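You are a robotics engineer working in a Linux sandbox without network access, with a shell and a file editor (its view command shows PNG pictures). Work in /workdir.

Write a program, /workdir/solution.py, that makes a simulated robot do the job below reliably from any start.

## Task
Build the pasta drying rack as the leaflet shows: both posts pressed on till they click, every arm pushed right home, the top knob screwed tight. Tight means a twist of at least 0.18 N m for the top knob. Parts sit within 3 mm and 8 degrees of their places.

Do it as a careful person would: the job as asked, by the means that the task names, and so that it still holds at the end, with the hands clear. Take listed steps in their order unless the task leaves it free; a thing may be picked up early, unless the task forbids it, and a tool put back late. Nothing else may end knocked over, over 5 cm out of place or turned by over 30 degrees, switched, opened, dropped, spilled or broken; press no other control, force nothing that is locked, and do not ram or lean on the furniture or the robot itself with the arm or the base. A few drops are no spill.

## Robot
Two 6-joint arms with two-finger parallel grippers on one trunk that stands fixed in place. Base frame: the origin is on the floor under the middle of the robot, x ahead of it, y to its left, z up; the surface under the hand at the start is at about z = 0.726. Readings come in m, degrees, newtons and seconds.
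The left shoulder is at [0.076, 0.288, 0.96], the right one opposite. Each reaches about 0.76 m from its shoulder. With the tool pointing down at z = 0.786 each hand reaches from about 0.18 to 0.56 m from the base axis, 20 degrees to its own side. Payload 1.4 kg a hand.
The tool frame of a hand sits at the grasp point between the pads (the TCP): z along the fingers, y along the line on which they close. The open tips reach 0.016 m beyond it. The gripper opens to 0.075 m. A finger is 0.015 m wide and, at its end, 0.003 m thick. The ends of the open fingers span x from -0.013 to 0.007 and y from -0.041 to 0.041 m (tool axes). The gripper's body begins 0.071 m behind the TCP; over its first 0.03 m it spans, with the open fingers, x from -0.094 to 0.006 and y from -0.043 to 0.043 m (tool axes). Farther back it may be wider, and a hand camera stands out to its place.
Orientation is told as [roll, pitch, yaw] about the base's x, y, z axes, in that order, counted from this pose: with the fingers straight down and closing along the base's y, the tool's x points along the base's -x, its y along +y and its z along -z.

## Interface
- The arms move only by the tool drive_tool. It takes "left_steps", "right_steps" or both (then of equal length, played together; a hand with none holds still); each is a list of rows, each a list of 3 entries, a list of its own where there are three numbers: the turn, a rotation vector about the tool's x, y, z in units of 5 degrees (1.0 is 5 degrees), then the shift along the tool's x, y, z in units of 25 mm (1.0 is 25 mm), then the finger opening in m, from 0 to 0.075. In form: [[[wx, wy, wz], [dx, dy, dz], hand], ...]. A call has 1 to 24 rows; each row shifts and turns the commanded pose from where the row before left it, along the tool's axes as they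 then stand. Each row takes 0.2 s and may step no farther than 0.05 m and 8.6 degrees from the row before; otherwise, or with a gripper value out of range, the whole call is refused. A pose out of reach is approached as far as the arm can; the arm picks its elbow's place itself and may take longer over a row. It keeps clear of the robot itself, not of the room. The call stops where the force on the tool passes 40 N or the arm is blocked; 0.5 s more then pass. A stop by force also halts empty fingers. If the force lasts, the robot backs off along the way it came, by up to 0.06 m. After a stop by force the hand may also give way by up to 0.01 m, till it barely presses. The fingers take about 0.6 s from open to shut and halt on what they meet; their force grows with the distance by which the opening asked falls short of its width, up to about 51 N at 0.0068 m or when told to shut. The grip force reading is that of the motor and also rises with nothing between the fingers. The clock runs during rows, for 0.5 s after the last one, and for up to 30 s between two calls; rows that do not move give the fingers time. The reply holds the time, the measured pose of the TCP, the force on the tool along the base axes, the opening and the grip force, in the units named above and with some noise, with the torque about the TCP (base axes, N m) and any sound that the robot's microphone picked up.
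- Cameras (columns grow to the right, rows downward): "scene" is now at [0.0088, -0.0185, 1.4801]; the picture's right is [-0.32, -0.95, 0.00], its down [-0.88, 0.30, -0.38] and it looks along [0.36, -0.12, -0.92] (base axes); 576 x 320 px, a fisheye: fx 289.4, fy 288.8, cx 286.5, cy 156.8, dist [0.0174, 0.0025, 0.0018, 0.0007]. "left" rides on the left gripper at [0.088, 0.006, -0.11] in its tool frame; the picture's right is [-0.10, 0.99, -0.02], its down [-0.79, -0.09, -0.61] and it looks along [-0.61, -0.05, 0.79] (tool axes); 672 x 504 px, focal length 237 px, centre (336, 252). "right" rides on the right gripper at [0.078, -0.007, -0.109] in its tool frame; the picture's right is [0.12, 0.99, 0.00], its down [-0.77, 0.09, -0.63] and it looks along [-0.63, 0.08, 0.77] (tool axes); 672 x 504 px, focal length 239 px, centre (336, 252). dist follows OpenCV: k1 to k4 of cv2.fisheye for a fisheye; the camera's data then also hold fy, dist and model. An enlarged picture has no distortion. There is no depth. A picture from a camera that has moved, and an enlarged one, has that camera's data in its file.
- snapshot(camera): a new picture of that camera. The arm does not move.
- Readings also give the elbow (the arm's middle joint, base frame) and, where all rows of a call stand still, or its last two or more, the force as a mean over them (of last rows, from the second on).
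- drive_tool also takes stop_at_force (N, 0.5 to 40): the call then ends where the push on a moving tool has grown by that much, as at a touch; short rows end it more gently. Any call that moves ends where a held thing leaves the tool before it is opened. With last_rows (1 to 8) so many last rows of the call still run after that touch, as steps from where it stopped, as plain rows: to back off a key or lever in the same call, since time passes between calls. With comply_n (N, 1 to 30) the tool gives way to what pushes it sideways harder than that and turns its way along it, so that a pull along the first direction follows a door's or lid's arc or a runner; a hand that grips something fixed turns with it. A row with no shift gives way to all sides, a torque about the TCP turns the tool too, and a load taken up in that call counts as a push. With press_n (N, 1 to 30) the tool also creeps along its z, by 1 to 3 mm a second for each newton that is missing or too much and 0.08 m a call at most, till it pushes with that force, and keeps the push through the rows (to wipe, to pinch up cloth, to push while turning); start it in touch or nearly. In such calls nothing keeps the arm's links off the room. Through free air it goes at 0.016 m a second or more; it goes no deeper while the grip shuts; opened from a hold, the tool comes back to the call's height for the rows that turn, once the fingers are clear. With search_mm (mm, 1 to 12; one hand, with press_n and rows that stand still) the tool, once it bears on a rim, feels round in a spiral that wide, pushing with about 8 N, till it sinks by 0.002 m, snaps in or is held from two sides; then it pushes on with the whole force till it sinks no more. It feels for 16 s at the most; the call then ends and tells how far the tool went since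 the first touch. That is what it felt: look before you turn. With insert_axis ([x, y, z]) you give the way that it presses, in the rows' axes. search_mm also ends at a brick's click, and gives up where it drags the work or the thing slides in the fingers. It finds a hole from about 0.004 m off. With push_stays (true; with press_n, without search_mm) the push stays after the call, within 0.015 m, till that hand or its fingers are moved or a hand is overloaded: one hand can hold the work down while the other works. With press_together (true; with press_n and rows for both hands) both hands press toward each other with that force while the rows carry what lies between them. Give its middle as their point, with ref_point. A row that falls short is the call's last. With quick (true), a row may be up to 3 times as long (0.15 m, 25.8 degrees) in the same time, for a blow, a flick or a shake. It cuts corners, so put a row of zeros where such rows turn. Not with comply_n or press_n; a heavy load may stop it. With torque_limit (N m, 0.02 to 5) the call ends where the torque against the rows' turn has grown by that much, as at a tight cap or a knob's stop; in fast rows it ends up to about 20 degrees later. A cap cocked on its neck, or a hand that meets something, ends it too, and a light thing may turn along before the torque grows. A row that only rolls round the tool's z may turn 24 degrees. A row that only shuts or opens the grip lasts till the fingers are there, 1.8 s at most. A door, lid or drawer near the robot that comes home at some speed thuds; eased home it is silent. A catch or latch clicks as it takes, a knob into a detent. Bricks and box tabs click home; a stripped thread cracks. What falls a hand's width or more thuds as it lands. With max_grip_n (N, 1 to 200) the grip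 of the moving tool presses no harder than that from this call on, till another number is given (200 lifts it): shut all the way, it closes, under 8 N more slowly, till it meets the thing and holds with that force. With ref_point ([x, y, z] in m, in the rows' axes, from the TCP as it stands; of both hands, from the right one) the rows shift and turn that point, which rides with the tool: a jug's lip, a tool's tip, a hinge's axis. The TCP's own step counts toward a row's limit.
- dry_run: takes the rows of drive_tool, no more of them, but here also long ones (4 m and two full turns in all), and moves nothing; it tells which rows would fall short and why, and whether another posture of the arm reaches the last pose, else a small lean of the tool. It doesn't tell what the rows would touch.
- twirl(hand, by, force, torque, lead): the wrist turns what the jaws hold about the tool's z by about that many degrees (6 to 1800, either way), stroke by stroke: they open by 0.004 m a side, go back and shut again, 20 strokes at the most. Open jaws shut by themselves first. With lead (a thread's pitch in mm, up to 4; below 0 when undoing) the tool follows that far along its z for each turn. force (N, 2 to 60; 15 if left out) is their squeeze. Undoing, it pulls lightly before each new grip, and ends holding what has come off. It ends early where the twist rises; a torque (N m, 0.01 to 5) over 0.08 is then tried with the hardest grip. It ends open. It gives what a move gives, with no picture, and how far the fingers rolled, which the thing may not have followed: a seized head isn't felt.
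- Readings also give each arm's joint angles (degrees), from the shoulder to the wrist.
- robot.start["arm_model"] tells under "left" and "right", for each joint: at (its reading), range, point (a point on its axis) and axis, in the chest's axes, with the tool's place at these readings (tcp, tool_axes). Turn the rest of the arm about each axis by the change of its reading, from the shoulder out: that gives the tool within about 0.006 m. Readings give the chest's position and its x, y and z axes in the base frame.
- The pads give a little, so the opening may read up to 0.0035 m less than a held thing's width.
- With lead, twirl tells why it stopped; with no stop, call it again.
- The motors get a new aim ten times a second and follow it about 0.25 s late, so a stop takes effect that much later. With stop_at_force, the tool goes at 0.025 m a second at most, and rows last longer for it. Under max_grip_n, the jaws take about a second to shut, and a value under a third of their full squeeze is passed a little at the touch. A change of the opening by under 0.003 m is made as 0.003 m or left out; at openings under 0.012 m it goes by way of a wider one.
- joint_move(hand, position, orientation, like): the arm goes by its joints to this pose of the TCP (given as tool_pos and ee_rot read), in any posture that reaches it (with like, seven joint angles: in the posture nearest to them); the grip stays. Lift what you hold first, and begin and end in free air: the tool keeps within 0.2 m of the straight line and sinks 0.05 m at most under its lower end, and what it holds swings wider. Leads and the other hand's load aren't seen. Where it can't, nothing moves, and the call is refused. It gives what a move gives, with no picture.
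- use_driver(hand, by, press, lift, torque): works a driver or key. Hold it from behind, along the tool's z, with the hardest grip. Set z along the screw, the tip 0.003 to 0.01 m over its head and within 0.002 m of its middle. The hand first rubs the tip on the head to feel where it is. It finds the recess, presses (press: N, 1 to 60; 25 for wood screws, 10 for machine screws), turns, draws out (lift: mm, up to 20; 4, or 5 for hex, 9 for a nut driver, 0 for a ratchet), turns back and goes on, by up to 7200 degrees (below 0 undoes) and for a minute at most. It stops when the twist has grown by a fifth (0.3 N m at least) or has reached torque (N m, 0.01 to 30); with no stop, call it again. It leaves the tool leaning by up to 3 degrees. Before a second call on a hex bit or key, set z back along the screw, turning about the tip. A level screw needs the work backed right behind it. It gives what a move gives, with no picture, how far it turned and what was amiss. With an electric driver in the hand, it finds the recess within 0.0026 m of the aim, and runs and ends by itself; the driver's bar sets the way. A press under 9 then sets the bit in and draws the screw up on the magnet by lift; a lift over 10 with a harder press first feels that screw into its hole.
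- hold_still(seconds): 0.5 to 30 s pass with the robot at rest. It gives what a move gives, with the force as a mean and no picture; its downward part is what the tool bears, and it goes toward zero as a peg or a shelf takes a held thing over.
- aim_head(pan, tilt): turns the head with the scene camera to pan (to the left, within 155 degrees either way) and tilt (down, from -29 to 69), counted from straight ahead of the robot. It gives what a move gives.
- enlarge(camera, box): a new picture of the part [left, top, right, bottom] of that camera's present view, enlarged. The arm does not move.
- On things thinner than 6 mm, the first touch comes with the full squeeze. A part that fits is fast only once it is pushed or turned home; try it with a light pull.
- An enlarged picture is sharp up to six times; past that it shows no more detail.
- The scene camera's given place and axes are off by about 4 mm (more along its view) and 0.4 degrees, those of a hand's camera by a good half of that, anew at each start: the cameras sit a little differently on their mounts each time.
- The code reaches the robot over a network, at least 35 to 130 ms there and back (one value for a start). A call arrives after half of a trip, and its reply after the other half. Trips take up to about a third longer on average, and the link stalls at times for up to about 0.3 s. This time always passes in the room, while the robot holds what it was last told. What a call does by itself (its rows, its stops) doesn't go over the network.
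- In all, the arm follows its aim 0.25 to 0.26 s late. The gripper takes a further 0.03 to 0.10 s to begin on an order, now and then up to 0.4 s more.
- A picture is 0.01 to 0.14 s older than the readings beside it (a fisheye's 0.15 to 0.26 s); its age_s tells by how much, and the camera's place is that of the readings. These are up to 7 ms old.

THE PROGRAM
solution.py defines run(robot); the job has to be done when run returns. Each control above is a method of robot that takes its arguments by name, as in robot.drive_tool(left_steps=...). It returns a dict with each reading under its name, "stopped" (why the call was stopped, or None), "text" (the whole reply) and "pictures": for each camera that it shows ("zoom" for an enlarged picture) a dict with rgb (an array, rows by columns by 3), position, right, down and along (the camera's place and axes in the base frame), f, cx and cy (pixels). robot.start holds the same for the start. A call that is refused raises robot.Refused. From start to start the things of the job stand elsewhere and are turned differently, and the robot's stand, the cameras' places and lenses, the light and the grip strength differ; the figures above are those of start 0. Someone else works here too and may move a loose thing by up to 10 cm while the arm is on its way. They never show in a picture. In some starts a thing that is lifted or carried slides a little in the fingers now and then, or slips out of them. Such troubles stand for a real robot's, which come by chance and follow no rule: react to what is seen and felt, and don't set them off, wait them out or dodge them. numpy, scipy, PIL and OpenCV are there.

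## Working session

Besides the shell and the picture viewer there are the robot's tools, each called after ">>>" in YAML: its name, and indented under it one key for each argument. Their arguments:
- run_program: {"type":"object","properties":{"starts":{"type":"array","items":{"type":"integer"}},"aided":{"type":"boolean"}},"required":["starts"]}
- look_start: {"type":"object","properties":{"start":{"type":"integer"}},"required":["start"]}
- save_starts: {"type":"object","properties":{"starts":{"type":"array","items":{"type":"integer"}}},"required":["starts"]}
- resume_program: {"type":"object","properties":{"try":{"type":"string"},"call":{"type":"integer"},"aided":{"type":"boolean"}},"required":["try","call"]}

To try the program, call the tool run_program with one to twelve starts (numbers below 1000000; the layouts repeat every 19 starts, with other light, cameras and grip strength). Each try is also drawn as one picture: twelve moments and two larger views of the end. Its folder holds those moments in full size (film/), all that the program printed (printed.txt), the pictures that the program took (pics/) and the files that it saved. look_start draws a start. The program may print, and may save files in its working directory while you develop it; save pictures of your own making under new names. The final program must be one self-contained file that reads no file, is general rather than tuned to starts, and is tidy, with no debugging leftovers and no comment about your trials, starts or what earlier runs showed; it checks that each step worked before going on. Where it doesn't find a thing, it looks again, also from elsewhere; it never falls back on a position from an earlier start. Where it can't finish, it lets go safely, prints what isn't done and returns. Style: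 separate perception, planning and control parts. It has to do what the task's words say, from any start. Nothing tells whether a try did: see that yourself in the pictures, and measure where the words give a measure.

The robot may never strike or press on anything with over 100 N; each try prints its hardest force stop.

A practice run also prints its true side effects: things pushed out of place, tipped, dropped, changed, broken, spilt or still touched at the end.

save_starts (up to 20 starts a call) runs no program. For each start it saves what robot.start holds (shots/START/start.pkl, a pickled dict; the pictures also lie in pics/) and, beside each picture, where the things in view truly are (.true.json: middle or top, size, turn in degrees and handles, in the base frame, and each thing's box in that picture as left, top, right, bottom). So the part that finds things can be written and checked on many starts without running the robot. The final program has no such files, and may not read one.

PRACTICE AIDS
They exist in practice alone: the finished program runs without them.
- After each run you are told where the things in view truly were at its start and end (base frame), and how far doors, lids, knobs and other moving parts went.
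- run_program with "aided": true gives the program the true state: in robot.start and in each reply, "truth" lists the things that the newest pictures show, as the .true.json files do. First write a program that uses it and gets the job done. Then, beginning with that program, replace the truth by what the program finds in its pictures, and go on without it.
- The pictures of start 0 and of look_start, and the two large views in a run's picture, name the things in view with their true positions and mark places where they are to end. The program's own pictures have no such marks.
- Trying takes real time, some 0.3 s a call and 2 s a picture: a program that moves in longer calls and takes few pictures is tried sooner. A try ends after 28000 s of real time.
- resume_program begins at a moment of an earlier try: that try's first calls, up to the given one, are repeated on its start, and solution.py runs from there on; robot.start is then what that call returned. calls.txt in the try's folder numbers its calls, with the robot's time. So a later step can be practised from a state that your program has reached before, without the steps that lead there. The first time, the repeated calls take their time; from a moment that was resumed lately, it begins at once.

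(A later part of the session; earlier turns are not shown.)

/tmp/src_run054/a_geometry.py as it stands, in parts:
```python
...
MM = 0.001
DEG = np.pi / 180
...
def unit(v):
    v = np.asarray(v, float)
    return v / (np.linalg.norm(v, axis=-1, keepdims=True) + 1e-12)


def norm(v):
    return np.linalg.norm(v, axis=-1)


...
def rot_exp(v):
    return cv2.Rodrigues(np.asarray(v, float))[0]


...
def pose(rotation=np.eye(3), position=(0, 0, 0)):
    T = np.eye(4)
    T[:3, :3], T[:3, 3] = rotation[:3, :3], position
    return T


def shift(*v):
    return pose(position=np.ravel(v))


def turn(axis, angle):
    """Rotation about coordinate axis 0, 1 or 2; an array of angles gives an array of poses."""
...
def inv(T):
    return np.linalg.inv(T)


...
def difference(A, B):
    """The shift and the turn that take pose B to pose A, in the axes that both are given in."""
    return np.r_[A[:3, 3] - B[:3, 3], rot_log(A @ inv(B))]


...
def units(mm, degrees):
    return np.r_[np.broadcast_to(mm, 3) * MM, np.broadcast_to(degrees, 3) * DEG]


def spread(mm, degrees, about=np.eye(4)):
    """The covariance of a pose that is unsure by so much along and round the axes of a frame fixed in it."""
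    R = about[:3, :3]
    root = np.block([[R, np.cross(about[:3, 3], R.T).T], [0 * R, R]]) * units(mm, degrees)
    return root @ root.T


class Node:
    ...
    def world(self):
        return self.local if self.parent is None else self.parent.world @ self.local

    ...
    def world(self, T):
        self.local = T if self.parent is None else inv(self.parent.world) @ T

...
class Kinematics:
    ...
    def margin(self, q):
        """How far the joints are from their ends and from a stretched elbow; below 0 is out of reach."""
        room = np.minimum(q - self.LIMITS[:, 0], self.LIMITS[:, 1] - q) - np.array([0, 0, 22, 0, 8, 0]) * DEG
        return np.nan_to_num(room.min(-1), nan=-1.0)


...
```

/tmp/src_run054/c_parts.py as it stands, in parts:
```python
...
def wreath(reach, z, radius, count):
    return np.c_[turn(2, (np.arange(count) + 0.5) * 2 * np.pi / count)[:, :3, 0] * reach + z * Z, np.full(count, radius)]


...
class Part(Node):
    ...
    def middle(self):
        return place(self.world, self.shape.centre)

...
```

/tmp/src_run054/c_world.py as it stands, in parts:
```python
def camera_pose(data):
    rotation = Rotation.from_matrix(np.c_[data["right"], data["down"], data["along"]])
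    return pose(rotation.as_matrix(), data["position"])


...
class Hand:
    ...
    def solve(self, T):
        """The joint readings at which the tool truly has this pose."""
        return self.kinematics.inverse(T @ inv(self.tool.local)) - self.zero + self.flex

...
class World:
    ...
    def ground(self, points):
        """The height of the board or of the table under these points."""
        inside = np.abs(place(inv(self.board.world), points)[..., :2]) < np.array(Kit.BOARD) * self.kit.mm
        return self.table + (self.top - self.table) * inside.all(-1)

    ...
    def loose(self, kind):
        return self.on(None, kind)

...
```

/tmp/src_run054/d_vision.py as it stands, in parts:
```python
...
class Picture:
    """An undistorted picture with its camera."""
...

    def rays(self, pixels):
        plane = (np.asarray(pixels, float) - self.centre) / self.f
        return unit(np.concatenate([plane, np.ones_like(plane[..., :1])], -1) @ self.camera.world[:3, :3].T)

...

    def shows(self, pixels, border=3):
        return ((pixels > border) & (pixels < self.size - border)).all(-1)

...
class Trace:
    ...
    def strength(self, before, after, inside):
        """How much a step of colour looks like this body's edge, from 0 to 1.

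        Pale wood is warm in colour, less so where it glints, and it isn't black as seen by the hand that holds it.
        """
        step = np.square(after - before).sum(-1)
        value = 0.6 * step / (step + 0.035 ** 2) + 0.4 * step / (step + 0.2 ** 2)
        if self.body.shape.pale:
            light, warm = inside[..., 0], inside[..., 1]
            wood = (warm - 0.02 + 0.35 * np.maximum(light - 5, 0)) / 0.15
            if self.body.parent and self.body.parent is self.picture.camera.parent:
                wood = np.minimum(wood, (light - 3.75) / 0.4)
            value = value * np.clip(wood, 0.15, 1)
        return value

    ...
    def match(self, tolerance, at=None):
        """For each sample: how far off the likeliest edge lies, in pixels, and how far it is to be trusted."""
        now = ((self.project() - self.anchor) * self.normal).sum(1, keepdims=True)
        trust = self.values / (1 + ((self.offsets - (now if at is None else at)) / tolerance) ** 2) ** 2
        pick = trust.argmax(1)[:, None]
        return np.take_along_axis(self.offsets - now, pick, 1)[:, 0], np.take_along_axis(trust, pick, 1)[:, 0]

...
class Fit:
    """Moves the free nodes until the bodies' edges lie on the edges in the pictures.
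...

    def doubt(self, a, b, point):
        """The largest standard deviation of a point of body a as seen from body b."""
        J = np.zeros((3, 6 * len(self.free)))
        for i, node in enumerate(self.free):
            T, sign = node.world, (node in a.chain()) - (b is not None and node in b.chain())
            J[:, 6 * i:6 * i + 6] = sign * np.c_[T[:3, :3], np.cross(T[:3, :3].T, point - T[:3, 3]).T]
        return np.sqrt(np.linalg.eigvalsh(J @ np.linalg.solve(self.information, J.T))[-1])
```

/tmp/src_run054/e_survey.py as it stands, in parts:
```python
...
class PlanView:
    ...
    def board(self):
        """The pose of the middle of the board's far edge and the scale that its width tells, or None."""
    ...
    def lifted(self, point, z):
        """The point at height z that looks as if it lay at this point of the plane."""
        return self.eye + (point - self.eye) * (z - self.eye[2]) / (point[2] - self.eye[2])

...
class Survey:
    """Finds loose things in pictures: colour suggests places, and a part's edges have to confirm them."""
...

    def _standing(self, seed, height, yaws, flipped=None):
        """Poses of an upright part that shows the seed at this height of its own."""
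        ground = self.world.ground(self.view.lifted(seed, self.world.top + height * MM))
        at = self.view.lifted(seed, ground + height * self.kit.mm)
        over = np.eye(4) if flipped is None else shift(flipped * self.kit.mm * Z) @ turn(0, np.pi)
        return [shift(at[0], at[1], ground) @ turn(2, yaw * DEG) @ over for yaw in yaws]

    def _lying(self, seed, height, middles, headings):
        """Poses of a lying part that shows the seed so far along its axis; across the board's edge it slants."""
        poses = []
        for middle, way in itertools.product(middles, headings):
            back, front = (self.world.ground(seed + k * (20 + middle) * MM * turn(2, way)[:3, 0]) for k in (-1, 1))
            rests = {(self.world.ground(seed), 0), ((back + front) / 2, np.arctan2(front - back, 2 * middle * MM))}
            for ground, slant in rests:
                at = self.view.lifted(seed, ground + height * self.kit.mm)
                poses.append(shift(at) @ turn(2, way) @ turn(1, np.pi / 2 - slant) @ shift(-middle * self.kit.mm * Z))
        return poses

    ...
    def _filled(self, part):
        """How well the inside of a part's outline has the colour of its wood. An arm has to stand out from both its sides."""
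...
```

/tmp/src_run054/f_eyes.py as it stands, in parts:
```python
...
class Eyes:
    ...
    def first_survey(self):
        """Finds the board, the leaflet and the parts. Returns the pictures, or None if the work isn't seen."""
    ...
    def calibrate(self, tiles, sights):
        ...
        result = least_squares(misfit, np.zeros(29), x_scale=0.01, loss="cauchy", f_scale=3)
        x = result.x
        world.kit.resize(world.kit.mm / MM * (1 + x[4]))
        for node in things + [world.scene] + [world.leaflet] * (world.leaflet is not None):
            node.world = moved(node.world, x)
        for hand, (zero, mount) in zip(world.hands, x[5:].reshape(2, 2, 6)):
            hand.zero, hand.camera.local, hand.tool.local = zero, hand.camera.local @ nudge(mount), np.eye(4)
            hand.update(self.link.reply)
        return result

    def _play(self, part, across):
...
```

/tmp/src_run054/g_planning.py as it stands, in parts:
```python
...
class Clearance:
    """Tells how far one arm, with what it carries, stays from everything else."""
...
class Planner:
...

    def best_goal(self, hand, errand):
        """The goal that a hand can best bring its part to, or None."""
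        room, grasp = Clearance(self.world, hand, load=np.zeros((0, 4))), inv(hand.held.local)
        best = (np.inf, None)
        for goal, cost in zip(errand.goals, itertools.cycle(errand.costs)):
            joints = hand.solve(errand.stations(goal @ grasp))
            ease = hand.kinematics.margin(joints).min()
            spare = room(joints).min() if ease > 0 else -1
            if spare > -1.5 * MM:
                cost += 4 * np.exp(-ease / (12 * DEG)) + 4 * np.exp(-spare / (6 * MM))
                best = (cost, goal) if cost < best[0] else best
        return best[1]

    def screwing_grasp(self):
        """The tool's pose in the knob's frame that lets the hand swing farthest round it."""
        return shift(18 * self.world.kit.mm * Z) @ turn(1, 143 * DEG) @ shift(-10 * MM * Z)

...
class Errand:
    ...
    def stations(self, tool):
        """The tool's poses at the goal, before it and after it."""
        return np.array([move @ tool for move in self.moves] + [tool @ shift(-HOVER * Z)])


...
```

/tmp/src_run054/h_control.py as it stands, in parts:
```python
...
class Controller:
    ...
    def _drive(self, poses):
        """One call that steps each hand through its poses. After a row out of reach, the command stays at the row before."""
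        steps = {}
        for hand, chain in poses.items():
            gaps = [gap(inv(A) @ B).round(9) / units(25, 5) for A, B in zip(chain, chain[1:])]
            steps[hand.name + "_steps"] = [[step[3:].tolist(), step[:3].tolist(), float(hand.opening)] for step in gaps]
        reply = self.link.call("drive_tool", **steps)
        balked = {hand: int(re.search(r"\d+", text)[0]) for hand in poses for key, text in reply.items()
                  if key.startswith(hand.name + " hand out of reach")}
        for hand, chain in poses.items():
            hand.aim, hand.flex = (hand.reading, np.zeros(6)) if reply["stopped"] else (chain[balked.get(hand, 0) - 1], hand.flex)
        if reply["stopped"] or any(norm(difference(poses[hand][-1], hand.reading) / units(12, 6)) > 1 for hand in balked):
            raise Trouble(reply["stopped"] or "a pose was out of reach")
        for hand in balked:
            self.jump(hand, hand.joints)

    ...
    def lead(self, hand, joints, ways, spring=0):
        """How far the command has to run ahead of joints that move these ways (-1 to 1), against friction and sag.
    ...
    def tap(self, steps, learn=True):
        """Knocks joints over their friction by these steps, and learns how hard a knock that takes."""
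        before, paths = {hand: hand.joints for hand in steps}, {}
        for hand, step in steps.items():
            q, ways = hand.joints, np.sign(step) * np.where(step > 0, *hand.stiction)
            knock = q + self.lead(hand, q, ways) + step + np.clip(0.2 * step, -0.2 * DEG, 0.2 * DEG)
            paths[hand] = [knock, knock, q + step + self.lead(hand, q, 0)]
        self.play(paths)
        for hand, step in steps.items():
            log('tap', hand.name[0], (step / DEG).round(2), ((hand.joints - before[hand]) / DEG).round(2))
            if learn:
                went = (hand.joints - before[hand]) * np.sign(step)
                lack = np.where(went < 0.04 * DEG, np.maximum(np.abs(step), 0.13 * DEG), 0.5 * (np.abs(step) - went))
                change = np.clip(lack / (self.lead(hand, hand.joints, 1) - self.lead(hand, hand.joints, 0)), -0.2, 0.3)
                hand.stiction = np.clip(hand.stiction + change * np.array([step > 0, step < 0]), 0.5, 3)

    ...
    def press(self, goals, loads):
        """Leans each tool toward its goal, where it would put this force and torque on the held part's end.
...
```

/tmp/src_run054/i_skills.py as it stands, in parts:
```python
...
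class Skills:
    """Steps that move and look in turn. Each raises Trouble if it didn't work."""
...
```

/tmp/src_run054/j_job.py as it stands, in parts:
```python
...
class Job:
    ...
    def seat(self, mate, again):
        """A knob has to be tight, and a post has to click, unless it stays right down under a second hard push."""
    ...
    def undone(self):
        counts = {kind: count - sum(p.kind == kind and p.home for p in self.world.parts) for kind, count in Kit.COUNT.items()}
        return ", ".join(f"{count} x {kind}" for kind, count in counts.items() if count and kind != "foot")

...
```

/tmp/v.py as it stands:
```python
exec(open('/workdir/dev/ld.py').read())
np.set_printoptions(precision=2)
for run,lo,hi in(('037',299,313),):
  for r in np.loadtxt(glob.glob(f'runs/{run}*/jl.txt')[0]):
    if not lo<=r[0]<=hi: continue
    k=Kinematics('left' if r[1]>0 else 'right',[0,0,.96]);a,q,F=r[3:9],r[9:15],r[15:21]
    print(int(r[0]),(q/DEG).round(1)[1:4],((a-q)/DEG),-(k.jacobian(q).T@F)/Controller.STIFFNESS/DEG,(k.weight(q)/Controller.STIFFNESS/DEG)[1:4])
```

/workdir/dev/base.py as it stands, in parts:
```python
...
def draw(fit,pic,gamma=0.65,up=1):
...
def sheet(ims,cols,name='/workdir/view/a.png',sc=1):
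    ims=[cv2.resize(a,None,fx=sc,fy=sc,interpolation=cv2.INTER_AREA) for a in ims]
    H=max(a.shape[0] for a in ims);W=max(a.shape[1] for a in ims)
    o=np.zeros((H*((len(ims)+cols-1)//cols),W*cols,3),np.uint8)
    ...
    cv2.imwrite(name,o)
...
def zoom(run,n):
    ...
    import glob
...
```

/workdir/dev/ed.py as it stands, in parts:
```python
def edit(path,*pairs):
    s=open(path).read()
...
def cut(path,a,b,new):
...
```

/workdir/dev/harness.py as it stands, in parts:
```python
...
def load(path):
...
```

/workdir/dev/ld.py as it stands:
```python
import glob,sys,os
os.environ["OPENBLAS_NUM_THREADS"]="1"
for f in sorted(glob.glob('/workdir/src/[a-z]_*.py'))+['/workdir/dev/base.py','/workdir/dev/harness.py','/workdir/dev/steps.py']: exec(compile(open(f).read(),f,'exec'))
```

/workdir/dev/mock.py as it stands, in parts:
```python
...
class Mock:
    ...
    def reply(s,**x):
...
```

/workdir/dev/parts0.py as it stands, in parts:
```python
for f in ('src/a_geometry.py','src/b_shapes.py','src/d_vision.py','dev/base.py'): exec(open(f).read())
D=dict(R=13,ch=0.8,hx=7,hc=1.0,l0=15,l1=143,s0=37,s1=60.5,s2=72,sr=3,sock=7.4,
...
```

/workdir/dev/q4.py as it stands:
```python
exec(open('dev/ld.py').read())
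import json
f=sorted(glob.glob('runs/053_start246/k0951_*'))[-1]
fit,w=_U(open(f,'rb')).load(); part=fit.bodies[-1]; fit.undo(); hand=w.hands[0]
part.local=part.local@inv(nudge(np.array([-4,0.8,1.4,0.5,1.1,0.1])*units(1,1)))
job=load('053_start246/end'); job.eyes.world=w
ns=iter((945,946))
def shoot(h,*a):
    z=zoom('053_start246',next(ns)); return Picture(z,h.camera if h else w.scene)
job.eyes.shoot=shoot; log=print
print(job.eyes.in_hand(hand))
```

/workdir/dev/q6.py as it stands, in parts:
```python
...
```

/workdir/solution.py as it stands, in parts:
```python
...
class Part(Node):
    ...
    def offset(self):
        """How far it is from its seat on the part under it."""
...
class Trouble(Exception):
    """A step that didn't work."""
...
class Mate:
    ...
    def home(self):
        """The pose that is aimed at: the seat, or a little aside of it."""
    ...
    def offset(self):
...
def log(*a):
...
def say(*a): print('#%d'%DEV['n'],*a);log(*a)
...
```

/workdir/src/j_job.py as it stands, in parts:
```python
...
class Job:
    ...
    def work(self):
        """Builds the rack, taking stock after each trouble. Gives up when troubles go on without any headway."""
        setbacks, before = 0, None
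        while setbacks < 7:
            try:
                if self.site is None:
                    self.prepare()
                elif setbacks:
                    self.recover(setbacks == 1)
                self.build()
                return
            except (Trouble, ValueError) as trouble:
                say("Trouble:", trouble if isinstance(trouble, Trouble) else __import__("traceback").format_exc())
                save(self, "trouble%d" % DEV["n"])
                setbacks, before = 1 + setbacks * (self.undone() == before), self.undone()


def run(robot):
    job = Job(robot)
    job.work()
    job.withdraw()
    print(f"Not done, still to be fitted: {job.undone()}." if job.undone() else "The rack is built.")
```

```bash
cd /workdir && cat dev/ed.py | head -30; python - <<'E'
exec(open('/workdir/dev/ld.py').read())
os.chdir('/tmp/mock')
for t in ('cal','hub3','pair9','trouble525','trouble560'):
    job=load('054_start258/'+t);w=job.world
    print(t,[(p.middle.round(3),p.world[:3,2].round(2)) for p in w.loose('hub')],w.top)
E
python dev/v.py 054_start258 3 0.9 524 525.1 598
```

```text
def edit(path,*pairs):
    s=open(path).read()
    for a,b in zip(pairs[::2],pairs[1::2]):
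        assert s.count(a)>=1,('missing',a)
        s=s.replace(a,b)
    open(path,'w').write(s)
def cut(path,a,b,new):
    s=open(path).read();i=s.index(a);j=s.index(b,i+1) if b else len(s)
    open(path,'w').write(s[:i]+new+s[j:])
cal [(array([ 0.494, -0.366,  0.756]), array([-0.,  0.,  1.])), (array([ 0.568, -0.013,  0.756]), array([ 1.  , -0.01, -0.08]))] 0.7405441852503746
hub3 [(array([ 0.568, -0.013,  0.756]), array([ 1.  , -0.01, -0.08]))] 0.7405441852503746
pair9 [(array([ 0.568, -0.013,  0.756]), array([ 1.  , -0.01, -0.08]))] 0.7405441852503746
trouble525 [] 0.7405441852503746
trouble560 [] 0.7405440690140027
```

View /workdir/view/a.png

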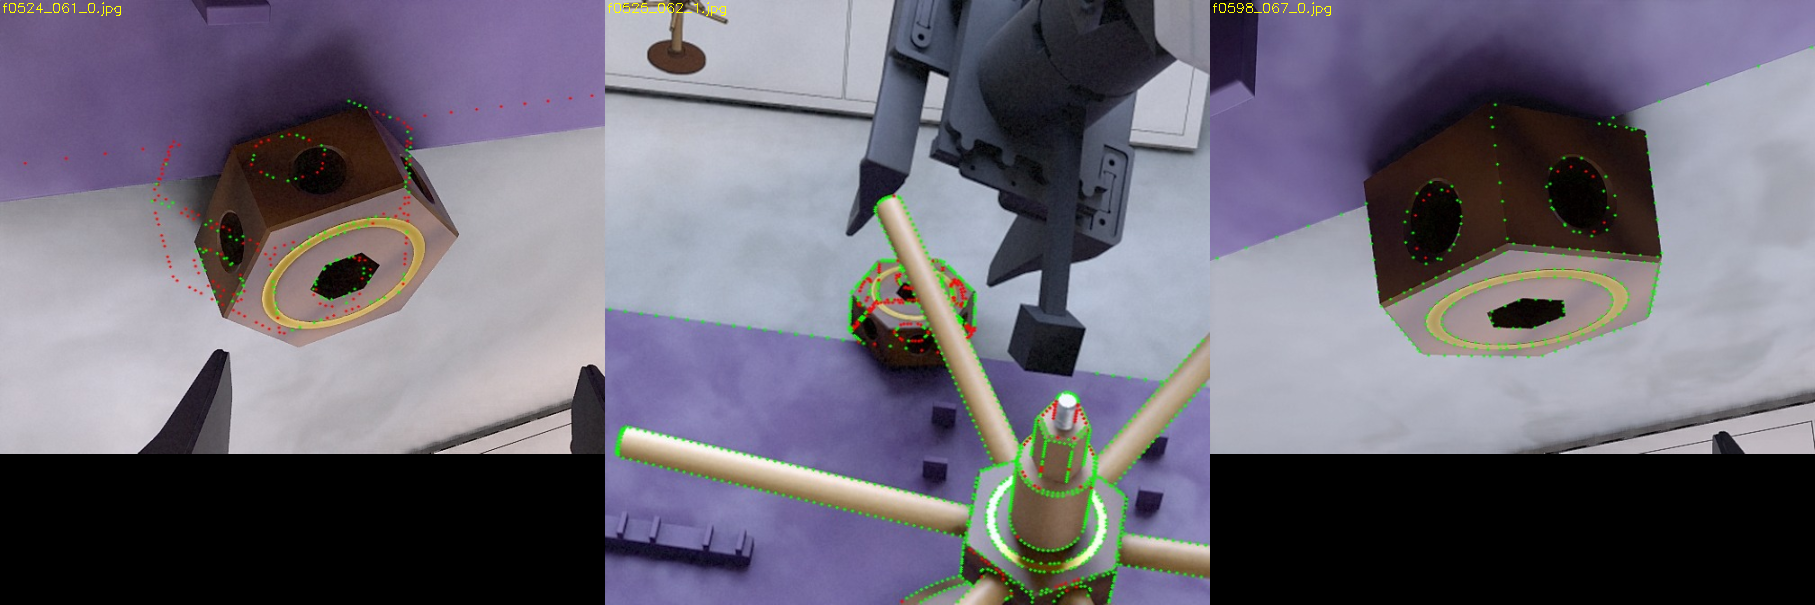

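```bash
cd /workdir && cat dev/s4.py; cat > dev/q8.py <<'E'
exec(open('/workdir/dev/ld.py').read())
os.chdir('/tmp/mock')
run=sys.argv[1]
job=load(run+'/cal');w=job.world
calls=[int(l.split()[0]) for l in open('/workdir/runs/'+run+'/calls.txt') if 'enlarge' in l]
zs=[zoom(run,n) for n in calls[6:12]]
w.scene.local=np.eye(4);w.head.local=camera_pose(zs[0]);w.board.local=shift(0.73*Z)
pics=[Picture(z,w.scene) for z in zs];job.eyes.tiles=lambda:pics
_b=best_fit
def best_fit(p,part,g,*a,**k):
    s=_b(p,part,g,*a,**k)
    if part.kind=='hub': print(len(g),'%.2f'%s,g[0][:3,3],part.middle,part.world[:3,2],'%.2f'%SV[0]._filled(part))
    return s
SV=[0];_i=Survey.__init__
def init(s,*a): _i(s,*a);SV[0]=s
Survey.__init__=init
job.eyes.first_survey()
print([(p.middle,p.share) for p in w.loose('hub')])
f=Fit(pics,w.loose('hub'),{p:spread(.1,.1) for p in w.parts}).run(False)
sheet([draw(f,p) for p in pics[0::2]],3)
E
python dev/q8.py 054_start258
```

```text
# offline first survey on a run's tiles
exec(open('/workdir/dev/mock.py').read().split("if __name__")[0])
def setup(name):
    d=glob.glob('runs/*%s'%name)[0];old=load(d[5:]+'/end')
    P=[loadpic(f[:-4]) for f in sorted(glob.glob(d+'/pics/0[0-9][0-9]_zoom.png'))[:6]]
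    m=Mock();m.start=old.link.start;job=DEV['job']=Job(Proxy(m));w=job.world
    for h in w.hands:
        T=job.planner.rest_pose(h);m.st[h.name]={'T':T,'q':h.kinematics.inverse(T),'w':0.075};h.aim=T
    for h in w.hands: h.update(m.reply())
    w.head.local=campose(P[0]);job.eyes.tiles=lambda:[Picture(c,w.scene) for c in P]
    return job,w,old
if __name__=='__main__':
  for name in sys.argv[1:]:
    job,w,old=setup(name);t0=time.time();r=job.eyes.first_survey()
    print(name,r is not None,'s%.3f'%(w.kit.mm/MM),job.eyes.missing(),*['%s %.2f'%(k[:5],min([p.share for p in w.loose(k)],default=0)) for k in Kit.COUNT],'%.0fs'%(time.time()-t0),w.leaflet is not None,flush=True)
3 0.87 [ 0.501 -0.377  0.73 ] [ 0.502 -0.377  0.744] [-0.014  0.003  1.   ] 1.00
4 0.87 [ 0.502 -0.377  0.731] [ 0.501 -0.377  0.745] [-0.012  0.002  1.   ] 1.00
4 0.87 [ 0.501 -0.377  0.732] [ 0.501 -0.376  0.746] [-0.011  0.001  1.   ] 1.00
3 0.52 [ 0.597 -0.02   0.721] [ 0.592 -0.019  0.733] [-0.067  0.06   0.996] 1.00
4 0.56 [ 0.593 -0.02   0.72 ] [ 0.592 -0.019  0.733] [-0.109  0.058  0.992] 1.00
4 0.54 [ 0.593 -0.02   0.72 ] [ 0.592 -0.02   0.733] [-0.101  0.081  0.992] 1.00
3 0.36 [ 0.558 -0.022  0.73 ] [ 0.555 -0.023  0.743] [-0.067 -0.081  0.994] 0.54
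4 0.39 [ 0.556 -0.022  0.73 ] [ 0.551 -0.024  0.742] [-0.247 -0.038  0.968] 0.54
4 0.36 [ 0.554 -0.024  0.73 ] [ 0.549 -0.024  0.742] [-0.395  0.023  0.919] 0.54
3 0.33 [0.566 0.002 0.73 ] [ 0.559 -0.008  0.742] [-0.012 -0.002  1.   ] 0.65
4 0.33 [ 0.559 -0.008  0.73 ] [ 0.556 -0.009  0.742] [-0.018  0.018  1.   ] 0.43
4 0.36 [ 0.557 -0.009  0.73 ] [ 0.556 -0.015  0.742] [-0.103 -0.08   0.991] 0.65
31 0.62 [ 0.597 -0.02   0.746] [ 0.584 -0.019  0.747] [ 0.998 -0.001 -0.069] 1.00
4 0.63 [ 0.572 -0.019  0.748] [ 0.584 -0.019  0.747] [ 0.997 -0.011 -0.08 ] 1.00
4 0.62 [ 0.572 -0.019  0.748] [ 0.584 -0.019  0.746] [ 0.997 -0.006 -0.079] 1.00
26 0.45 [ 0.558 -0.022  0.755] [ 0.568 -0.017  0.753] [-0.822 -0.508  0.257] 1.00
4 0.48 [ 0.579 -0.011  0.75 ] [ 0.57  -0.017  0.753] [-0.845 -0.505  0.175] 1.00
4 0.53 [ 0.58  -0.01   0.751] [ 0.57  -0.017  0.753] [-0.873 -0.478  0.098] 1.00
27 0.52 [0.566 0.002 0.755] [ 0.572 -0.012  0.758] [-0.025  0.999  0.034] 1.00
4 0.52 [ 0.572 -0.025  0.758] [ 0.572 -0.012  0.758] [-0.028  0.999  0.029] 1.00
4 0.52 [ 0.573 -0.025  0.758] [ 0.572 -0.012  0.758] [-0.029  0.999  0.03 ] 1.00
[(array([ 0.501, -0.376,  0.746]), np.float64(0.868528806541055)), (array([ 0.584, -0.019,  0.746]), np.float64(0.6201688503734262))]
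```

```bash
cd /workdir && python - <<'E'
exec(open('dev/ed.py').read())
edit('src/d_vision.py','''        Pale wood is warm in colour, less so where it glints, and it isn't black as seen by the hand that holds it.
''','''        Pale wood is warm in colour, less so where it glints. Seen by the hand that holds it, a short part may be
        black with the shade of the fingers, while a black edge along a long one is a finger's.
''','''                wood = np.minimum(wood, (light - 3.75) / 0.4)
''','''                black = np.clip((4.15 - light) / 0.4, 0, 1)
                wood = np.minimum(wood, 1 - black) if self.body.kind in ("arm", "long post") else np.maximum(wood, 0.7 * np.sqrt(black))
''')
cut('src/e_survey.py','    def _standing','    def _lying','''    def _standing(self, seed, height, yaws, flipped=None):
        """Poses of an upright part that shows the seed at this height of its own; on the board's edge it may slant."""
        world, height, around = self.world, height * self.kit.mm, wreath(30 * MM, 0, 0, 24)[:, :3]
        at = self.view.lifted(seed, world.top + height)
        tops = [shift(self.view.lifted(seed, world.ground(at) + height))]
        if np.ptp(world.ground(at + around)):
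            uphill = unit(world.ground(at + around) @ around)
            tops.append(pose(rot_exp(14 * DEG * np.cross(uphill, Z)), self.view.lifted(seed, at[2] - 3 * MM)))
        over = np.eye(4) if flipped is None else shift(flipped * self.kit.mm * Z) @ turn(0, np.pi)
        return [top @ shift(-height * Z) @ turn(2, yaw * DEG) @ over for top in tops for yaw in yaws]

''')
cut('src/g_planning.py','    def best_goal','    def screwing_grasp','''    def best_goal(self, hand, errand):
        """The goal that a hand can best bring its part to, or None. At a pinch it may do without room to draw straight back."""
        room, grasp = Clearance(self.world, hand, load=np.zeros((0, 4))), inv(hand.held.local)
        best = (np.inf, None)
        for goal, cost in zip(errand.goals, itertools.cycle(errand.costs)):
            joints = hand.solve(errand.stations(goal @ grasp))
            ease = hand.kinematics.margin(joints[:-1]).min()
            *spare, behind = room(joints) if ease > 0 else (-1, -1)
            if min(spare) > -1.5 * MM:
                cost += 4 * (np.exp(-ease / (12 * DEG)) + np.exp(-min(spare) / (6 * MM)) + 3 * (behind < 0))
                best = (cost, goal) if cost < best[0] else best
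        return best[1]

''')
edit('dev/s4.py',"[:6]]","[6*(int(d[5:8])>53):][:6]]")
E
python dev/q8.py 054_start258
(python dev/s4.py $(ls runs | grep -E "^05[134]" | awk 'NR%2==0') > /tmp/a.txt 2>&1 &); python dev/s4.py $(ls runs | grep -E "^05[134]" | awk 'NR%2==1') > /tmp/b.txt 2>&1; sleep 15; cat /tmp/a.txt /tmp/b.txt | sed 's/start//'
```

```text
6 0.87 [ 0.501 -0.377  0.73 ] [ 0.502 -0.377  0.744] [-0.014  0.003  1.   ] 1.00
4 0.87 [ 0.502 -0.377  0.731] [ 0.501 -0.377  0.745] [-0.012  0.002  1.   ] 1.00
4 0.87 [ 0.501 -0.377  0.732] [ 0.501 -0.376  0.746] [-0.011  0.001  1.   ] 1.00
6 0.87 [ 0.597 -0.02   0.721] [ 0.59  -0.02   0.741] [ 0.212 -0.038  0.977] 1.00
4 0.87 [ 0.587 -0.019  0.728] [ 0.589 -0.019  0.741] [ 0.212 -0.039  0.976] 1.00
4 0.88 [ 0.586 -0.019  0.729] [ 0.589 -0.019  0.742] [ 0.212 -0.039  0.976] 1.00
[(array([ 0.589, -0.019,  0.742]), np.float64(0.8792923065951392)), (array([ 0.501, -0.376,  0.746]), np.float64(0.868528806541055))]
051_211 True s0.999 {} foot 0.90 long  0.92 hub 0.82 arm 0.86 short 0.85 knob 0.93 14s True
051_215 True s1.047 {} foot 0.90 long  0.92 hub 0.87 arm 0.96 short 0.81 knob 0.92 10s True
051_219 True s1.008 {} foot 0.92 long  0.93 hub 0.78 arm 0.97 short 0.79 knob 0.93 24s True
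051_221 True s1.073 {} foot 0.91 long  0.94 hub 0.91 arm 0.97 short 0.80 knob 0.90 23s True
051_223 True s1.017 {} foot 0.92 long  0.91 hub 0.83 arm 0.95 short 0.82 knob 0.93 18s True
051_226 True s1.003 {} foot 0.91 long  0.92 hub 0.83 arm 0.97 short 0.73 knob 0.96 29s True
053_229 True s1.017 {} foot 0.93 long  0.92 hub 0.84 arm 0.97 short 0.86 knob 0.96 16s True
053_232 True s1.019 {} foot 0.90 long  0.93 hub 0.85 arm 0.96 short 0.72 knob 0.96 12s True
053_235 True s1.049 {} foot 0.85 long  0.94 hub 0.83 arm 0.97 short 0.82 knob 0.95 25s True
053_237 True s1.051 {} foot 0.93 long  0.90 hub 0.86 arm 0.97 short 0.76 knob 0.92 33s True
053_243 True s1.048 {} foot 0.94 long  0.94 hub 0.80 arm 0.95 short 0.79 knob 0.90 15s True
053_246 True s1.044 {} foot 0.93 long  0.93 hub 0.88 arm 0.97 short 0.84 knob 0.90 18s True
054_249 True s1.001 {} foot 0.90 long  0.91 hub 0.76 arm 0.96 short 0.85 knob 0.92 10s True
054_251 True s1.011 {} foot 0.94 long  0.92 hub 0.82 arm 0.91 short 0.77 knob 0.92 10s True
054_254 True s1.046 {} foot 0.88 long  0.92 hub 0.83 arm 0.96 short 0.82 knob 0.90 25s True
054_257 True s1.007 {} foot 0.91 long  0.94 hub 0.86 arm 0.97 short 0.84 knob 0.88 17s True
054_259 True s1.079 {} foot 0.91 long  0.95 hub 0.92 arm 0.98 short 0.81 knob 0.91 11s True
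051_210 True s0.999 {} foot 0.93 long  0.95 hub 0.83 arm 0.96 short 0.80 knob 0.96 10s True
051_212 True s1.059 {} foot 0.93 long  0.90 hub 0.78 arm 0.83 short 0.86 knob 0.97 10s True
051_216 True s1.068 {} foot 0.88 long  0.93 hub 0.83 arm 0.95 short 0.82 knob 0.94 21s True
051_220 True s1.031 {} foot 0.93 long  0.90 hub 0.85 arm 0.97 short 0.92 knob 0.92 22s True
051_222 True s1.011 {} foot 0.88 long  0.93 hub 0.89 arm 0.98 short 0.81 knob 0.94 24s True
051_224 True s1.053 {} foot 0.93 long  0.94 hub 0.83 arm 0.97 short 0.83 knob 0.90 14s True
053_228 True s0.991 {} foot 0.92 long  0.92 hub 0.82 arm 0.97 short 0.83 knob 0.94 14s True
053_230 True s0.988 {} foot 0.90 long  0.92 hub 0.85 arm 0.97 short 0.84 knob 0.87 10s True
053_233 True s0.979 {} foot 0.93 long  0.92 hub 0.89 arm 0.98 short 0.79 knob 0.94 11s True
053_236 True s0.985 {} foot 0.90 long  0.93 hub 0.84 arm 0.95 short 0.81 knob 0.98 12s True
053_241 True s1.014 {} foot 0.90 long  0.95 hub 0.89 arm 0.98 short 0.88 knob 0.91 16s True
053_244 True s1.050 {} foot 0.88 long  0.94 hub 0.82 arm 0.96 short 0.84 knob 0.97 25s True
054_248 True s1.005 {} foot 0.94 long  0.93 hub 0.83 arm 0.96 short 0.79 knob 0.97 16s True
054_250 True s1.064 {} foot 0.90 long  0.91 hub 0.76 arm 0.94 short 0.86 knob 0.89 21s True
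054_253 True s1.056 {} foot 0.88 long  0.95 hub 0.88 arm 0.96 short 0.82 knob 0.91 18s True
054_256 True s1.040 {} foot 0.91 long  0.90 hub 0.84 arm 0.97 short 0.75 knob 0.86 32s True
054_258 True s1.045 {} foot 0.90 long  0.90 hub 0.87 arm 0.95 short 0.89 knob 0.91 19s True
054_261 True s1.029 {} foot 0.92 long  0.89 hub 0.82 arm 0.95 short 0.82 knob 0.91 12s True
```

```bash
cd /workdir && (python dev/q7.py "knob" 0 > /tmp/a.txt 2>&1 &); python dev/q7.py "knob" 1 > /tmp/b.txt 2>&1; sleep 8; tail -qn3 /tmp/a.txt /tmp/b.txt; cat /tmp/a.txt /tmp/b.txt | python -c "
import sys,re,numpy as np
v=[[float(x) for x in re.findall(r'\[([^\]]*)\]',l)[2].split()] for l in sys.stdin if l.startswith('05')]
print(np.abs(v).max(0))"; python dev/q4.py; sed -i 's/^    room=Clearance.*/    print(p.best_goal(h,e));continue/' dev/q6.py; python dev/q6.py; grep -n "log(\|show(\|save(\|say(\|DEV\|\.share\|result =\|done\b" src/*.py | cut -c1-110
```

```text
[[0.813 0.855 0.889 0.929]
 [0.865 0.908 0.937 0.962]
 [0.876 0.909 0.939 0.963]]
[[0.64  0.801 0.873 0.923]
 [0.739 0.832 0.922 0.944]
 [0.747 0.833 0.923 0.948]]
[0.  0.  0.  0.1 0.1 0. ]
in hand arm 0.88 [-0.7 -0.9  1.7 -0.2 -0.4 -0.3]
True
trouble530 grasp diff [0.5 1.4 0.3 8.5 0.5 2.2] part frame [ 0.2  0.2  0.7 -0.1 -0.5  8.8]
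[[ 0.44   0.898 -0.003  0.332]
 [-0.898  0.44  -0.     0.143]
 [ 0.001  0.003  1.     0.917]
 [ 0.     0.     0.     1.   ]]
trouble566 grasp diff [ 0.1  1.  -0.1  6.4  0.3  1.4] part frame [ 0.4  0.3  0.1  0.2 -0.3  6.6]
[[ 0.44   0.898 -0.003  0.332]
 [-0.898  0.44   0.     0.143]
 [ 0.002  0.002  1.     0.917]
 [ 0.     0.     0.     1.   ]]
src/a_geometry.py:43:def rot_log(rotation):
src/a_geometry.py:83:    return np.r_[T[:3, 3], rot_log(T)]
src/a_geometry.py:88:    return np.r_[A[:3, 3] - B[:3, 3], rot_log(A @ inv(B))]
src/a_geometry.py:98:    rotation = A[:3, :3] @ rot_exp(t * rot_log(inv(A) @ B))
src/d_vision.py:40:    return np.log(rgb + 25) @ np.float32([[1 / 3, 1, -0.5], [1 / 3, 0, 1], [1 / 3, -1, -0.5
src/e_survey.py:212:                part.share = share
src/f_eyes.py:96:                    log("gone", part.kind, "%.2f %d" % (fit.certainty(part), fit.support()[1]
src/f_eyes.py:108:                log("found seated", kind, part.offset / MM)
src/f_eyes.py:133:        log("find turn", np.round([r[0] for r in results], 2))
src/f_eyes.py:150:        log("%.2f/%d" % (share, len(results)))
src/f_eyes.py:184:        result = least_squares(misfit, np.zeros(29), x_scale=0.01, loss="cauchy", f_scale=3)
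src/f_eyes.py:216:        show(fit)
src/f_eyes.py:236:            show(fit)
src/f_eyes.py:237:            log("locate", part.kind, sup(fit, [part], None), "%.2f" % fit.certainty(part), m
src/f_eyes.py:265:        log("in hand", part.kind, "%.2f" % share, mm(inv(start) @ part.local))
src/f_eyes.py:277:        log("look", sup(fit, world.rack, [part]), (mate.offset / units(1, 1)).round(1), "dou
src/f_eyes.py:305:        log("rack", sup(fit, rack), (self.world.foot.middle / MM).round(1), *[p.kind[:3] + "
src/h_control.py:45:        return np.maximum(norm(steps[:, :3, 3]) / 0.045, norm(rot_log(steps)) / (7.5 * DEG
src/h_control.py:155:            log('tap', hand.name[0], (step / DEG).round(2), ((hand.joints - before[hand])
src/i_skills.py:32:            log("hold", hold.part.kind, hold.hand.name, "%.1f" % hold.cost, mm(hold.grasp)[
src/i_skills.py:46:        log("take", part.kind, *[(mm(inv(T) @ hand.tool.world), hand.width) for hand, T in 
src/i_skills.py:123:        done = self.control.press(goals, {mate.hand: -np.kron((force, twist), mate.home[:3
src/i_skills.py:124:        log("lean", force, done, *[(mate.offset / units(1, 1)).round(1) for mate in mates]
src/i_skills.py:125:        return done
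src/i_skills.py:143:                log("creep", (mate.offset / units(1, 1)).round(1))
src/i_skills.py:232:                log("deepened", "%.1f" % (mate.overreach / MM))
src/i_skills.py:296:        log("tighten", force, idle, np.round(twists, 2))
src/j_job.py:7:    """The leaflet's steps. Each does only what is still undone, so after any trouble the build
src/j_job.py:42:        result = self.eyes.calibrate(tiles, sights)
src/j_job.py:43:        log("calibrated", [len(v) for v in sights.values()], "%.1f" % result.cost, "scale %.4f
src/j_job.py:126:        save(self, part.kind[:4] + str(len(self.world.rack)))
src/j_job.py:133:            log("face", angle / DEG, slide / MM)
src/j_job.py:177:        log("pair", stalled, *[(mate.part.offset / units(1, 1)).round(1) for mate in mates])
src/j_job.py:178:        save(self, "pair%d" % len(world.rack))
src/j_job.py:241:        log("recovered", self.eyes.missing())
src/j_job.py:243:    def undone(self):
src/j_job.py:259:                say("Trouble:", trouble if isinstance(trouble, Trouble) else __import__("trac
src/j_job.py:260:                save(self, "trouble%d" % DEV["n"])
src/j_job.py:261:                setbacks, before = 1 + setbacks * (self.undone() == before), self.undone()
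src/j_job.py:268:    print(f"Not done, still to be fitted: {job.undone()}." if job.undone() else "The rack is 
```

```bash
cd /workdir; grep -h "leant" runs/0*/dev.txt | cut -c1-420 | head; echo; cat runs/05[134]*/dev.txt | grep -E "^#[0-9]+ (drive_tool|joint_move|hold_still|aim_head|enlarge) " | sed -E 's/^#[0-9]+ //; s/[0-9.]+/N/g' | cut -c1-130 | sort | uniq -c | sort -rn | head -30; diff -r /tmp/src_run054 src | grep -c '^[<>]'; cat runs/054_start248/printed.txt | head
```

```text
#905 drive_tool {'stopped': 'stopped in row 22 (left hand): the arm was blocked; the commanded pose is now the measured one', 'the left forearm leant on something, up to 35 N': '', 'stopped in row 22 (left hand)': 'the arm was blocked; the commanded pose is now the measured one'}
#906 drive_tool {'the left forearm leant on something, up to 5 N': ''}
#931 drive_tool {'stopped': 'stopped in row 8 (left hand): the arm was blocked; the commanded pose is now the measured one', 'the left forearm leant on something, up to 55 N': '', 'stopped in row 8 (left hand)': 'the arm was blocked; the commanded pose is now the measured one'}
#949 drive_tool {'stopped': 'stopped in row 11 (left hand): the arm was blocked; the commanded pose is now the measured one', 'the left forearm leant on something, up to 59 N': '', 'stopped in row 11 (left hand)': 'the arm was blocked; the commanded pose is now the measured one'}

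     72 drive_tool {'heard': 'snap'}
     41 drive_tool {'stopped': 'stopped in row N (right hand): the arm was blocked (hand on something outside); the commanded pose is now 
      6 drive_tool {'stopped': 'stopped in row N (left hand): the held thing left the tool; the commanded pose is now the measured one', '
      4 drive_tool {'right hand out of reach, approached as far as the arm can': 'row N (row N: joint N at its end (N is at the shoulder);
      3 drive_tool {'stopped': 'stopped in row N (left hand): the arm was blocked; the commanded pose is now the measured one', 'the left 
      3 drive_tool {'left hand out of reach, approached as far as the arm can': 'row N (row N: joint N at its end (N is at the shoulder); 
      3 drive_tool {'heard': 'thud'}
      1 drive_tool {'the left forearm leant on something, up to N N': ''}
      1 drive_tool {'stopped': 'stopped in row N (right hand): the held thing left the tool; the commanded pose is now the measured one', 
      1 drive_tool {'stopped': 'stopped in row N (right hand): the force on the tool passed its limit at N N (the readings are from after 
      1 drive_tool {'left hand out of reach, approached as far as the arm can': "row N (row N: the arm would meet the robot's body; short 
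28
#1171 undone: 
```

```bash
cd /workdir && grep -c "was blocked" runs/05[134]*/dev.txt | grep -v ":0"; grep -c "thud" runs/05[134]*/dev.txt | grep -v ":0"; grep -n "\.force\b\|\.rays(\|at_height\|\.doubt(\|\.share" src/*.py | cut -c1-120; cat dev/steps.py; awk 'length>130' src/*.py | grep -v "log(" | wc -l; awk 'length>120' src/*.py | grep -v "log(" | wc -l
```

```text
runs/051_start210/dev.txt:20
runs/051_start211/dev.txt:21
runs/053_start232/dev.txt:5
runs/053_start232/dev.txt:1
runs/053_start246/dev.txt:2
src/c_world.py:59:        self.force = np.array(reply.get(self.name + "_mean force", reply[self.name + "_force"]))
src/d_vision.py:23:    def at_height(self, pixels, z):
src/d_vision.py:24:        eye, rays = self.camera.world[:3, 3], self.rays(pixels)
src/e_survey.py:212:                part.share = share
src/f_eyes.py:242:        world.doubt(part)
src/f_eyes.py:277:        log("look", sup(fit, world.rack, [part]), (mate.offset / units(1, 1)).round(1), "doubt %.2f" %
src/i_skills.py:124:        log("lean", force, done, *[(mate.offset / units(1, 1)).round(1) for mate in mates], *[mate.h
src/j_job.py:62:                world.doubt(part)
def st(h):
    say(h.name[0],'p',(h.tool.world[:3,3]/MM).round(1),'F',h.force,'w %.1f'%(h.width/MM),'q',(h.joints/DEG).round())
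def sup(fit,*groups): return ' '.join('/'.join('%.2f(%d)'%fit.support(g,p) for p in fit.pictures) for g in groups)
def radii(job):
    r=job.link.robot.snapshot(camera='scene');t=r.get('truth') or []
    t=t['things'] if isinstance(t,dict) else t
    up=[x for x in t if x['centre'][2]>0.86]
    hubs=[np.array(x['centre']) for x in up if 'hub' in x['name']]
    if hubs: log('truth',hubs[0],*['%.1f/%.0f'%(1e3*norm((x['centre']-hubs[0])[:2]),1e3*(x['centre'][2]-hubs[0][2])) for x in up if 'arm' in x['name']])
Mate.aside=np.zeros(3)
def upgrade(job):
    job.world.__dict__.setdefault("mirages",[])
    w=job.world
    for h in w.hands: h.__dict__.setdefault('flex',np.zeros(6));h.__dict__.setdefault('mate',None);h.tool.shape=Hand(h.name,job.link.start).tool.shape;h.fingers[0].shape=finger_shape(1);h.fingers[1].shape=finger_shape(-1)
    w.kit.resize(w.kit.mm/MM)
    for p in w.parts:
        p.__dict__.setdefault('clicked',False)
        if not hasattr(p,'home'):
            p.seat,p.home=None,False
            if isinstance(p.parent,Part): p.seat=min(w.kit.seats(p.kind,p.parent.kind),key=lambda S:norm(gap(inv(S)@p.local)));p.home=True
    if not hasattr(job,'skills'): job.skills=Skills(w,job.eyes,job.planner,job.control);job.site=None
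    job.planner.__dict__.setdefault('failed',[]);job.skills.__dict__.setdefault('latest',[])
def retry(job,f,n=4):
    for k in range(n):
        try:
            if k: job.recover(k==1)
            return f()
        except Trouble as t: say('trouble:',t)
    raise SystemExit
Mate.borne=True
14
79
```

```bash
cd /workdir && python - <<'E'
exec(open('dev/ed.py').read())
s=open('src/d_vision.py').read()
doubt=s[s.index('    def doubt(self, a, b, point):'):]
open('src/d_vision.py','w').write(s.replace(doubt,'').rstrip('\n')+'\n\n\n')
cut('src/d_vision.py','    def rays(self','    def shows(self','')
import textwrap
open('dev/steps.py','a').write(textwrap.dedent(doubt).rstrip()+'''
Fit.doubt=doubt
Skills.twist=0
_lean=Skills.lean
def _logged_lean(s,mates,force,*a,**k):
    done=_lean(s,mates,force,*a,**k);r=s.control.link.reply
    log("lean", force, done, *[(m.offset / units(1, 1)).round(1) for m in mates], *[np.array(r.get(m.hand.name + "_mean force", r[m.hand.name + "_force"])) for m in mates]);return done
Skills.lean=_logged_lean
''')
edit('src/c_world.py','''        self.force = np.array(reply.get(self.name + "_mean force", reply[self.name + "_force"]))\n''','')
edit('src/e_survey.py','part.share = share\n','part.share = share  # dev\n')
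edit('src/f_eyes.py','''        result = least_squares(misfit, np.zeros(29), x_scale=0.01, loss="cauchy", f_scale=3)
        x = result.x
''','''        x = least_squares(misfit, np.zeros(29), x_scale=0.01, loss="cauchy", f_scale=3).x
''','        return result\n','')
cut('src/h_control.py','''        for hand, step in steps.items():
            log('tap\'''','    def settle','''        for hand, step in steps.items() if learn else ():
            went = (hand.joints - before[hand]) * np.sign(step)
            lack = np.where(went < 0.04 * DEG, np.maximum(np.abs(step), 0.13 * DEG), 0.5 * (np.abs(step) - went))
            change = np.clip(lack / (self.lead(hand, hand.joints, 1) - self.lead(hand, hand.joints, 0)), -0.2, 0.3)
            hand.stiction = np.clip(hand.stiction + change * np.array([step > 0, step < 0]), 0.5, 3)

''')
edit('src/h_control.py','''        if reply["stopped"] or any(norm(difference(poses[hand][-1], hand.reading) / units(12, 6)) > 1 for hand in balked):
            raise Trouble(reply["stopped"] or "a pose was out of reach")
''','''        mishap = next((key for key in reply if "leant on" in key), reply["stopped"])
        if mishap or any(norm(difference(poses[hand][-1], hand.reading) / units(12, 6)) > 1 for hand in balked):
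            raise Trouble(mishap or "a pose was out of reach")
''')
cut('src/i_skills.py','        done = self.control.press','    def present','''        return self.control.press(goals, {mate.hand: -np.kron((force, twist), mate.home[:3, 2]) for mate in mates})

''')
edit('src/i_skills.py','        self.latest = []\n','        self.latest, self.twist = [], 0.0\n',
'''                tight = len(twists) >= 7 and np.mean(twists[-3:]) >= self.TWIST
''','''                self.twist = np.mean(twists[-3:])
                tight = len(twists) >= 7 and self.twist >= self.TWIST
''')
edit('src/j_job.py','        result = self.eyes.calibrate','        self.eyes.calibrate',' "%.1f" % result.cost,','',
'contextlib.suppress(Trouble, ValueError)','contextlib.suppress(Exception)',
'''            except (Trouble, ValueError) as trouble:
                say("Trouble:", trouble if isinstance(trouble, Trouble) else __import__("traceback").format_exc())
''','''            except Exception as trouble:
                print(f"Setback: {trouble}.")
                log("Trouble:", trouble if isinstance(trouble, Trouble) else __import__("traceback").format_exc())
''',
'''    def work(self):''','''    def report(self):
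        """What was found on the finished rack, or else what is still to do."""
        if self.undone():
            return f"Not done, still to be fitted: {self.undone()}."
        seated = [part for part in self.world.rack if part.parent]
        clicks, proud = sum(part.clicked for part in seated), max(part.offset[2] for part in seated)
        return (f"The rack is built: {clicks} posts clicked, the knob took {self.skills.twist:.2f} N m, "
                f"and no part stands over {proud / MM:.1f} mm proud of its seat.")

    def work(self):''',
'''    print(f"Not done, still to be fitted: {job.undone()}." if job.undone() else "The rack is built.")''','    print(job.report())')
s=open('src/a_geometry.py').read()
open('src/a_geometry.py','w').write('''"""Builds the pasta drying rack: foot, long post, hub, six arms, short post, hub, six arms, knob.

Perception finds each part by fitting the edges of its model to the pictures of the head and the hands.
Planning chooses grasps and routes in the world that perception keeps.
Control drives the soft arms there, and pushes and twists by winding up their joints.
The job takes the leaflet's steps in order, checks each, and takes stock anew after any trouble.
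"""

'''+s)
E
cat > dev/final.py <<'E'
import glob,re
s=''.join(open(f).read().rstrip('\n')+'\n\n\n' for f in sorted(glob.glob('/workdir/src/[a-z]_*.py')))
s=''.join(l for l in s.splitlines(True) if not re.match(r'\s+(log|show|save)\(',l) and not l.rstrip().endswith('# dev')).rstrip('\n')+'\n'
compile(s,'solution.py','exec');open('/workdir/solution.py','w').write(s)
E
python dev/final.py; wc solution.py; awk 'length>130 {print FILENAME":"FNR": "$0}' src/*.py | grep -v " log("; grep -n "#" solution.py | grep -v "# ====" 
```

```text
  2735  17495 141053 solution.py
src/c_parts.py:74:         self._turned(knob, [(0, 11.7, 0), (0.5, 12.15, 0), (5, 12.15, 0), (11, 14.9, 0), (20.9, 14.9, 0), (25.2, 11.05, 0), (27.7, 7.3, 0)])
src/c_world.py:49:             solid([prism(2, (74, 0, 0), 33, (-45, 80)), box((0, 74), (-38, 38), (-30, 60))], [((74, 0, -15), (74, 0, 50), 36)], 8))]
src/d_vision.py:79:                 wood = np.minimum(wood, 1 - black) if self.body.kind in ("arm", "long post") else np.maximum(wood, 0.7 * np.sqrt(black))
src/d_vision.py:158:         loose = [n for n, variances in zip(self.free, np.diag(self.covariance).reshape(-1, 6)) if variances[:3].sum() > (0.4 * MM) ** 2]
src/g_planning.py:23:         on_tool = [(np.eye(4), hand.tool), (hand.camera.local, hand.camera), *zip((shift(half * Y), shift(-half * Y)), hand.fingers)]
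src/g_planning.py:130:             camera = shift(target) @ turn(2, way) @ turn(1, slant) @ turn(2, roll) @ shift(0, 0.04, -self.random.uniform(0.26, 0.36))
src/g_planning.py:250:         return Errand(hands, places, HOVER * Z, moves + (reach / 0.48) ** 8 + 4 * behind + 2 * np.exp(-self.room_for(part, places) / 0.03))
src/h_control.py:52:         poses = {hand: hand.kinematics.forward(np.vstack([np.linspace(a, b, n + 1)[1:] for a, b, n in zip(path, path[1:], pieces)]))
src/h_control.py:88:         load = -9.81 * (Kit.MASS[hand.held.kind] if hand.held else 0) * hand.kinematics.jacobian(joints)[2] / self.STIFFNESS - spring
src/i_skills.py:183:                 if force > most or mate.part.clicked or before < -12 * MM or not self.lean([mate], force, 4 * MM if force < 8 else 2 * MM):
src/i_skills.py:215:         """Where only the finger tips hold one of two started arms, pushes them in till their holes bear them, and grips it deeper."""
src/i_skills.py:235:         facing = lambda: inv(mate.under.world) @ frame(mate.home[:3, 2], mate.home[:3, 3] - hand.kinematics.base, mate.home[:3, 3])
src/i_skills.py:268:         """Runs the knob down until it sinks no more or the rack turns with it, and then tightens it. Tells whether it is tight."""
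src/i_skills.py:348:         """Draws a hand back after a trouble. A part in its seat is left there, and any other is laid down unless it is to be kept."""
21:# Geometry: poses are 4 x 4 matrices, lengths are metres, angles are radians
223:# Models: the shapes of the kit's parts and of the hands
356:    # For a part on another: how high it sits, how it is turned, and how far it goes from the first touch.
695:# Perception: fitting the edges of modelled bodies to pictures
932:# Perception: finding the parts on the table
1169:# Perception: taking pictures and keeping the world up to date
1470:# Planning: clearances, routes and grasps
1908:# Control: driving the soft arms
2110:# Control: handling single parts
2467:# The job
```

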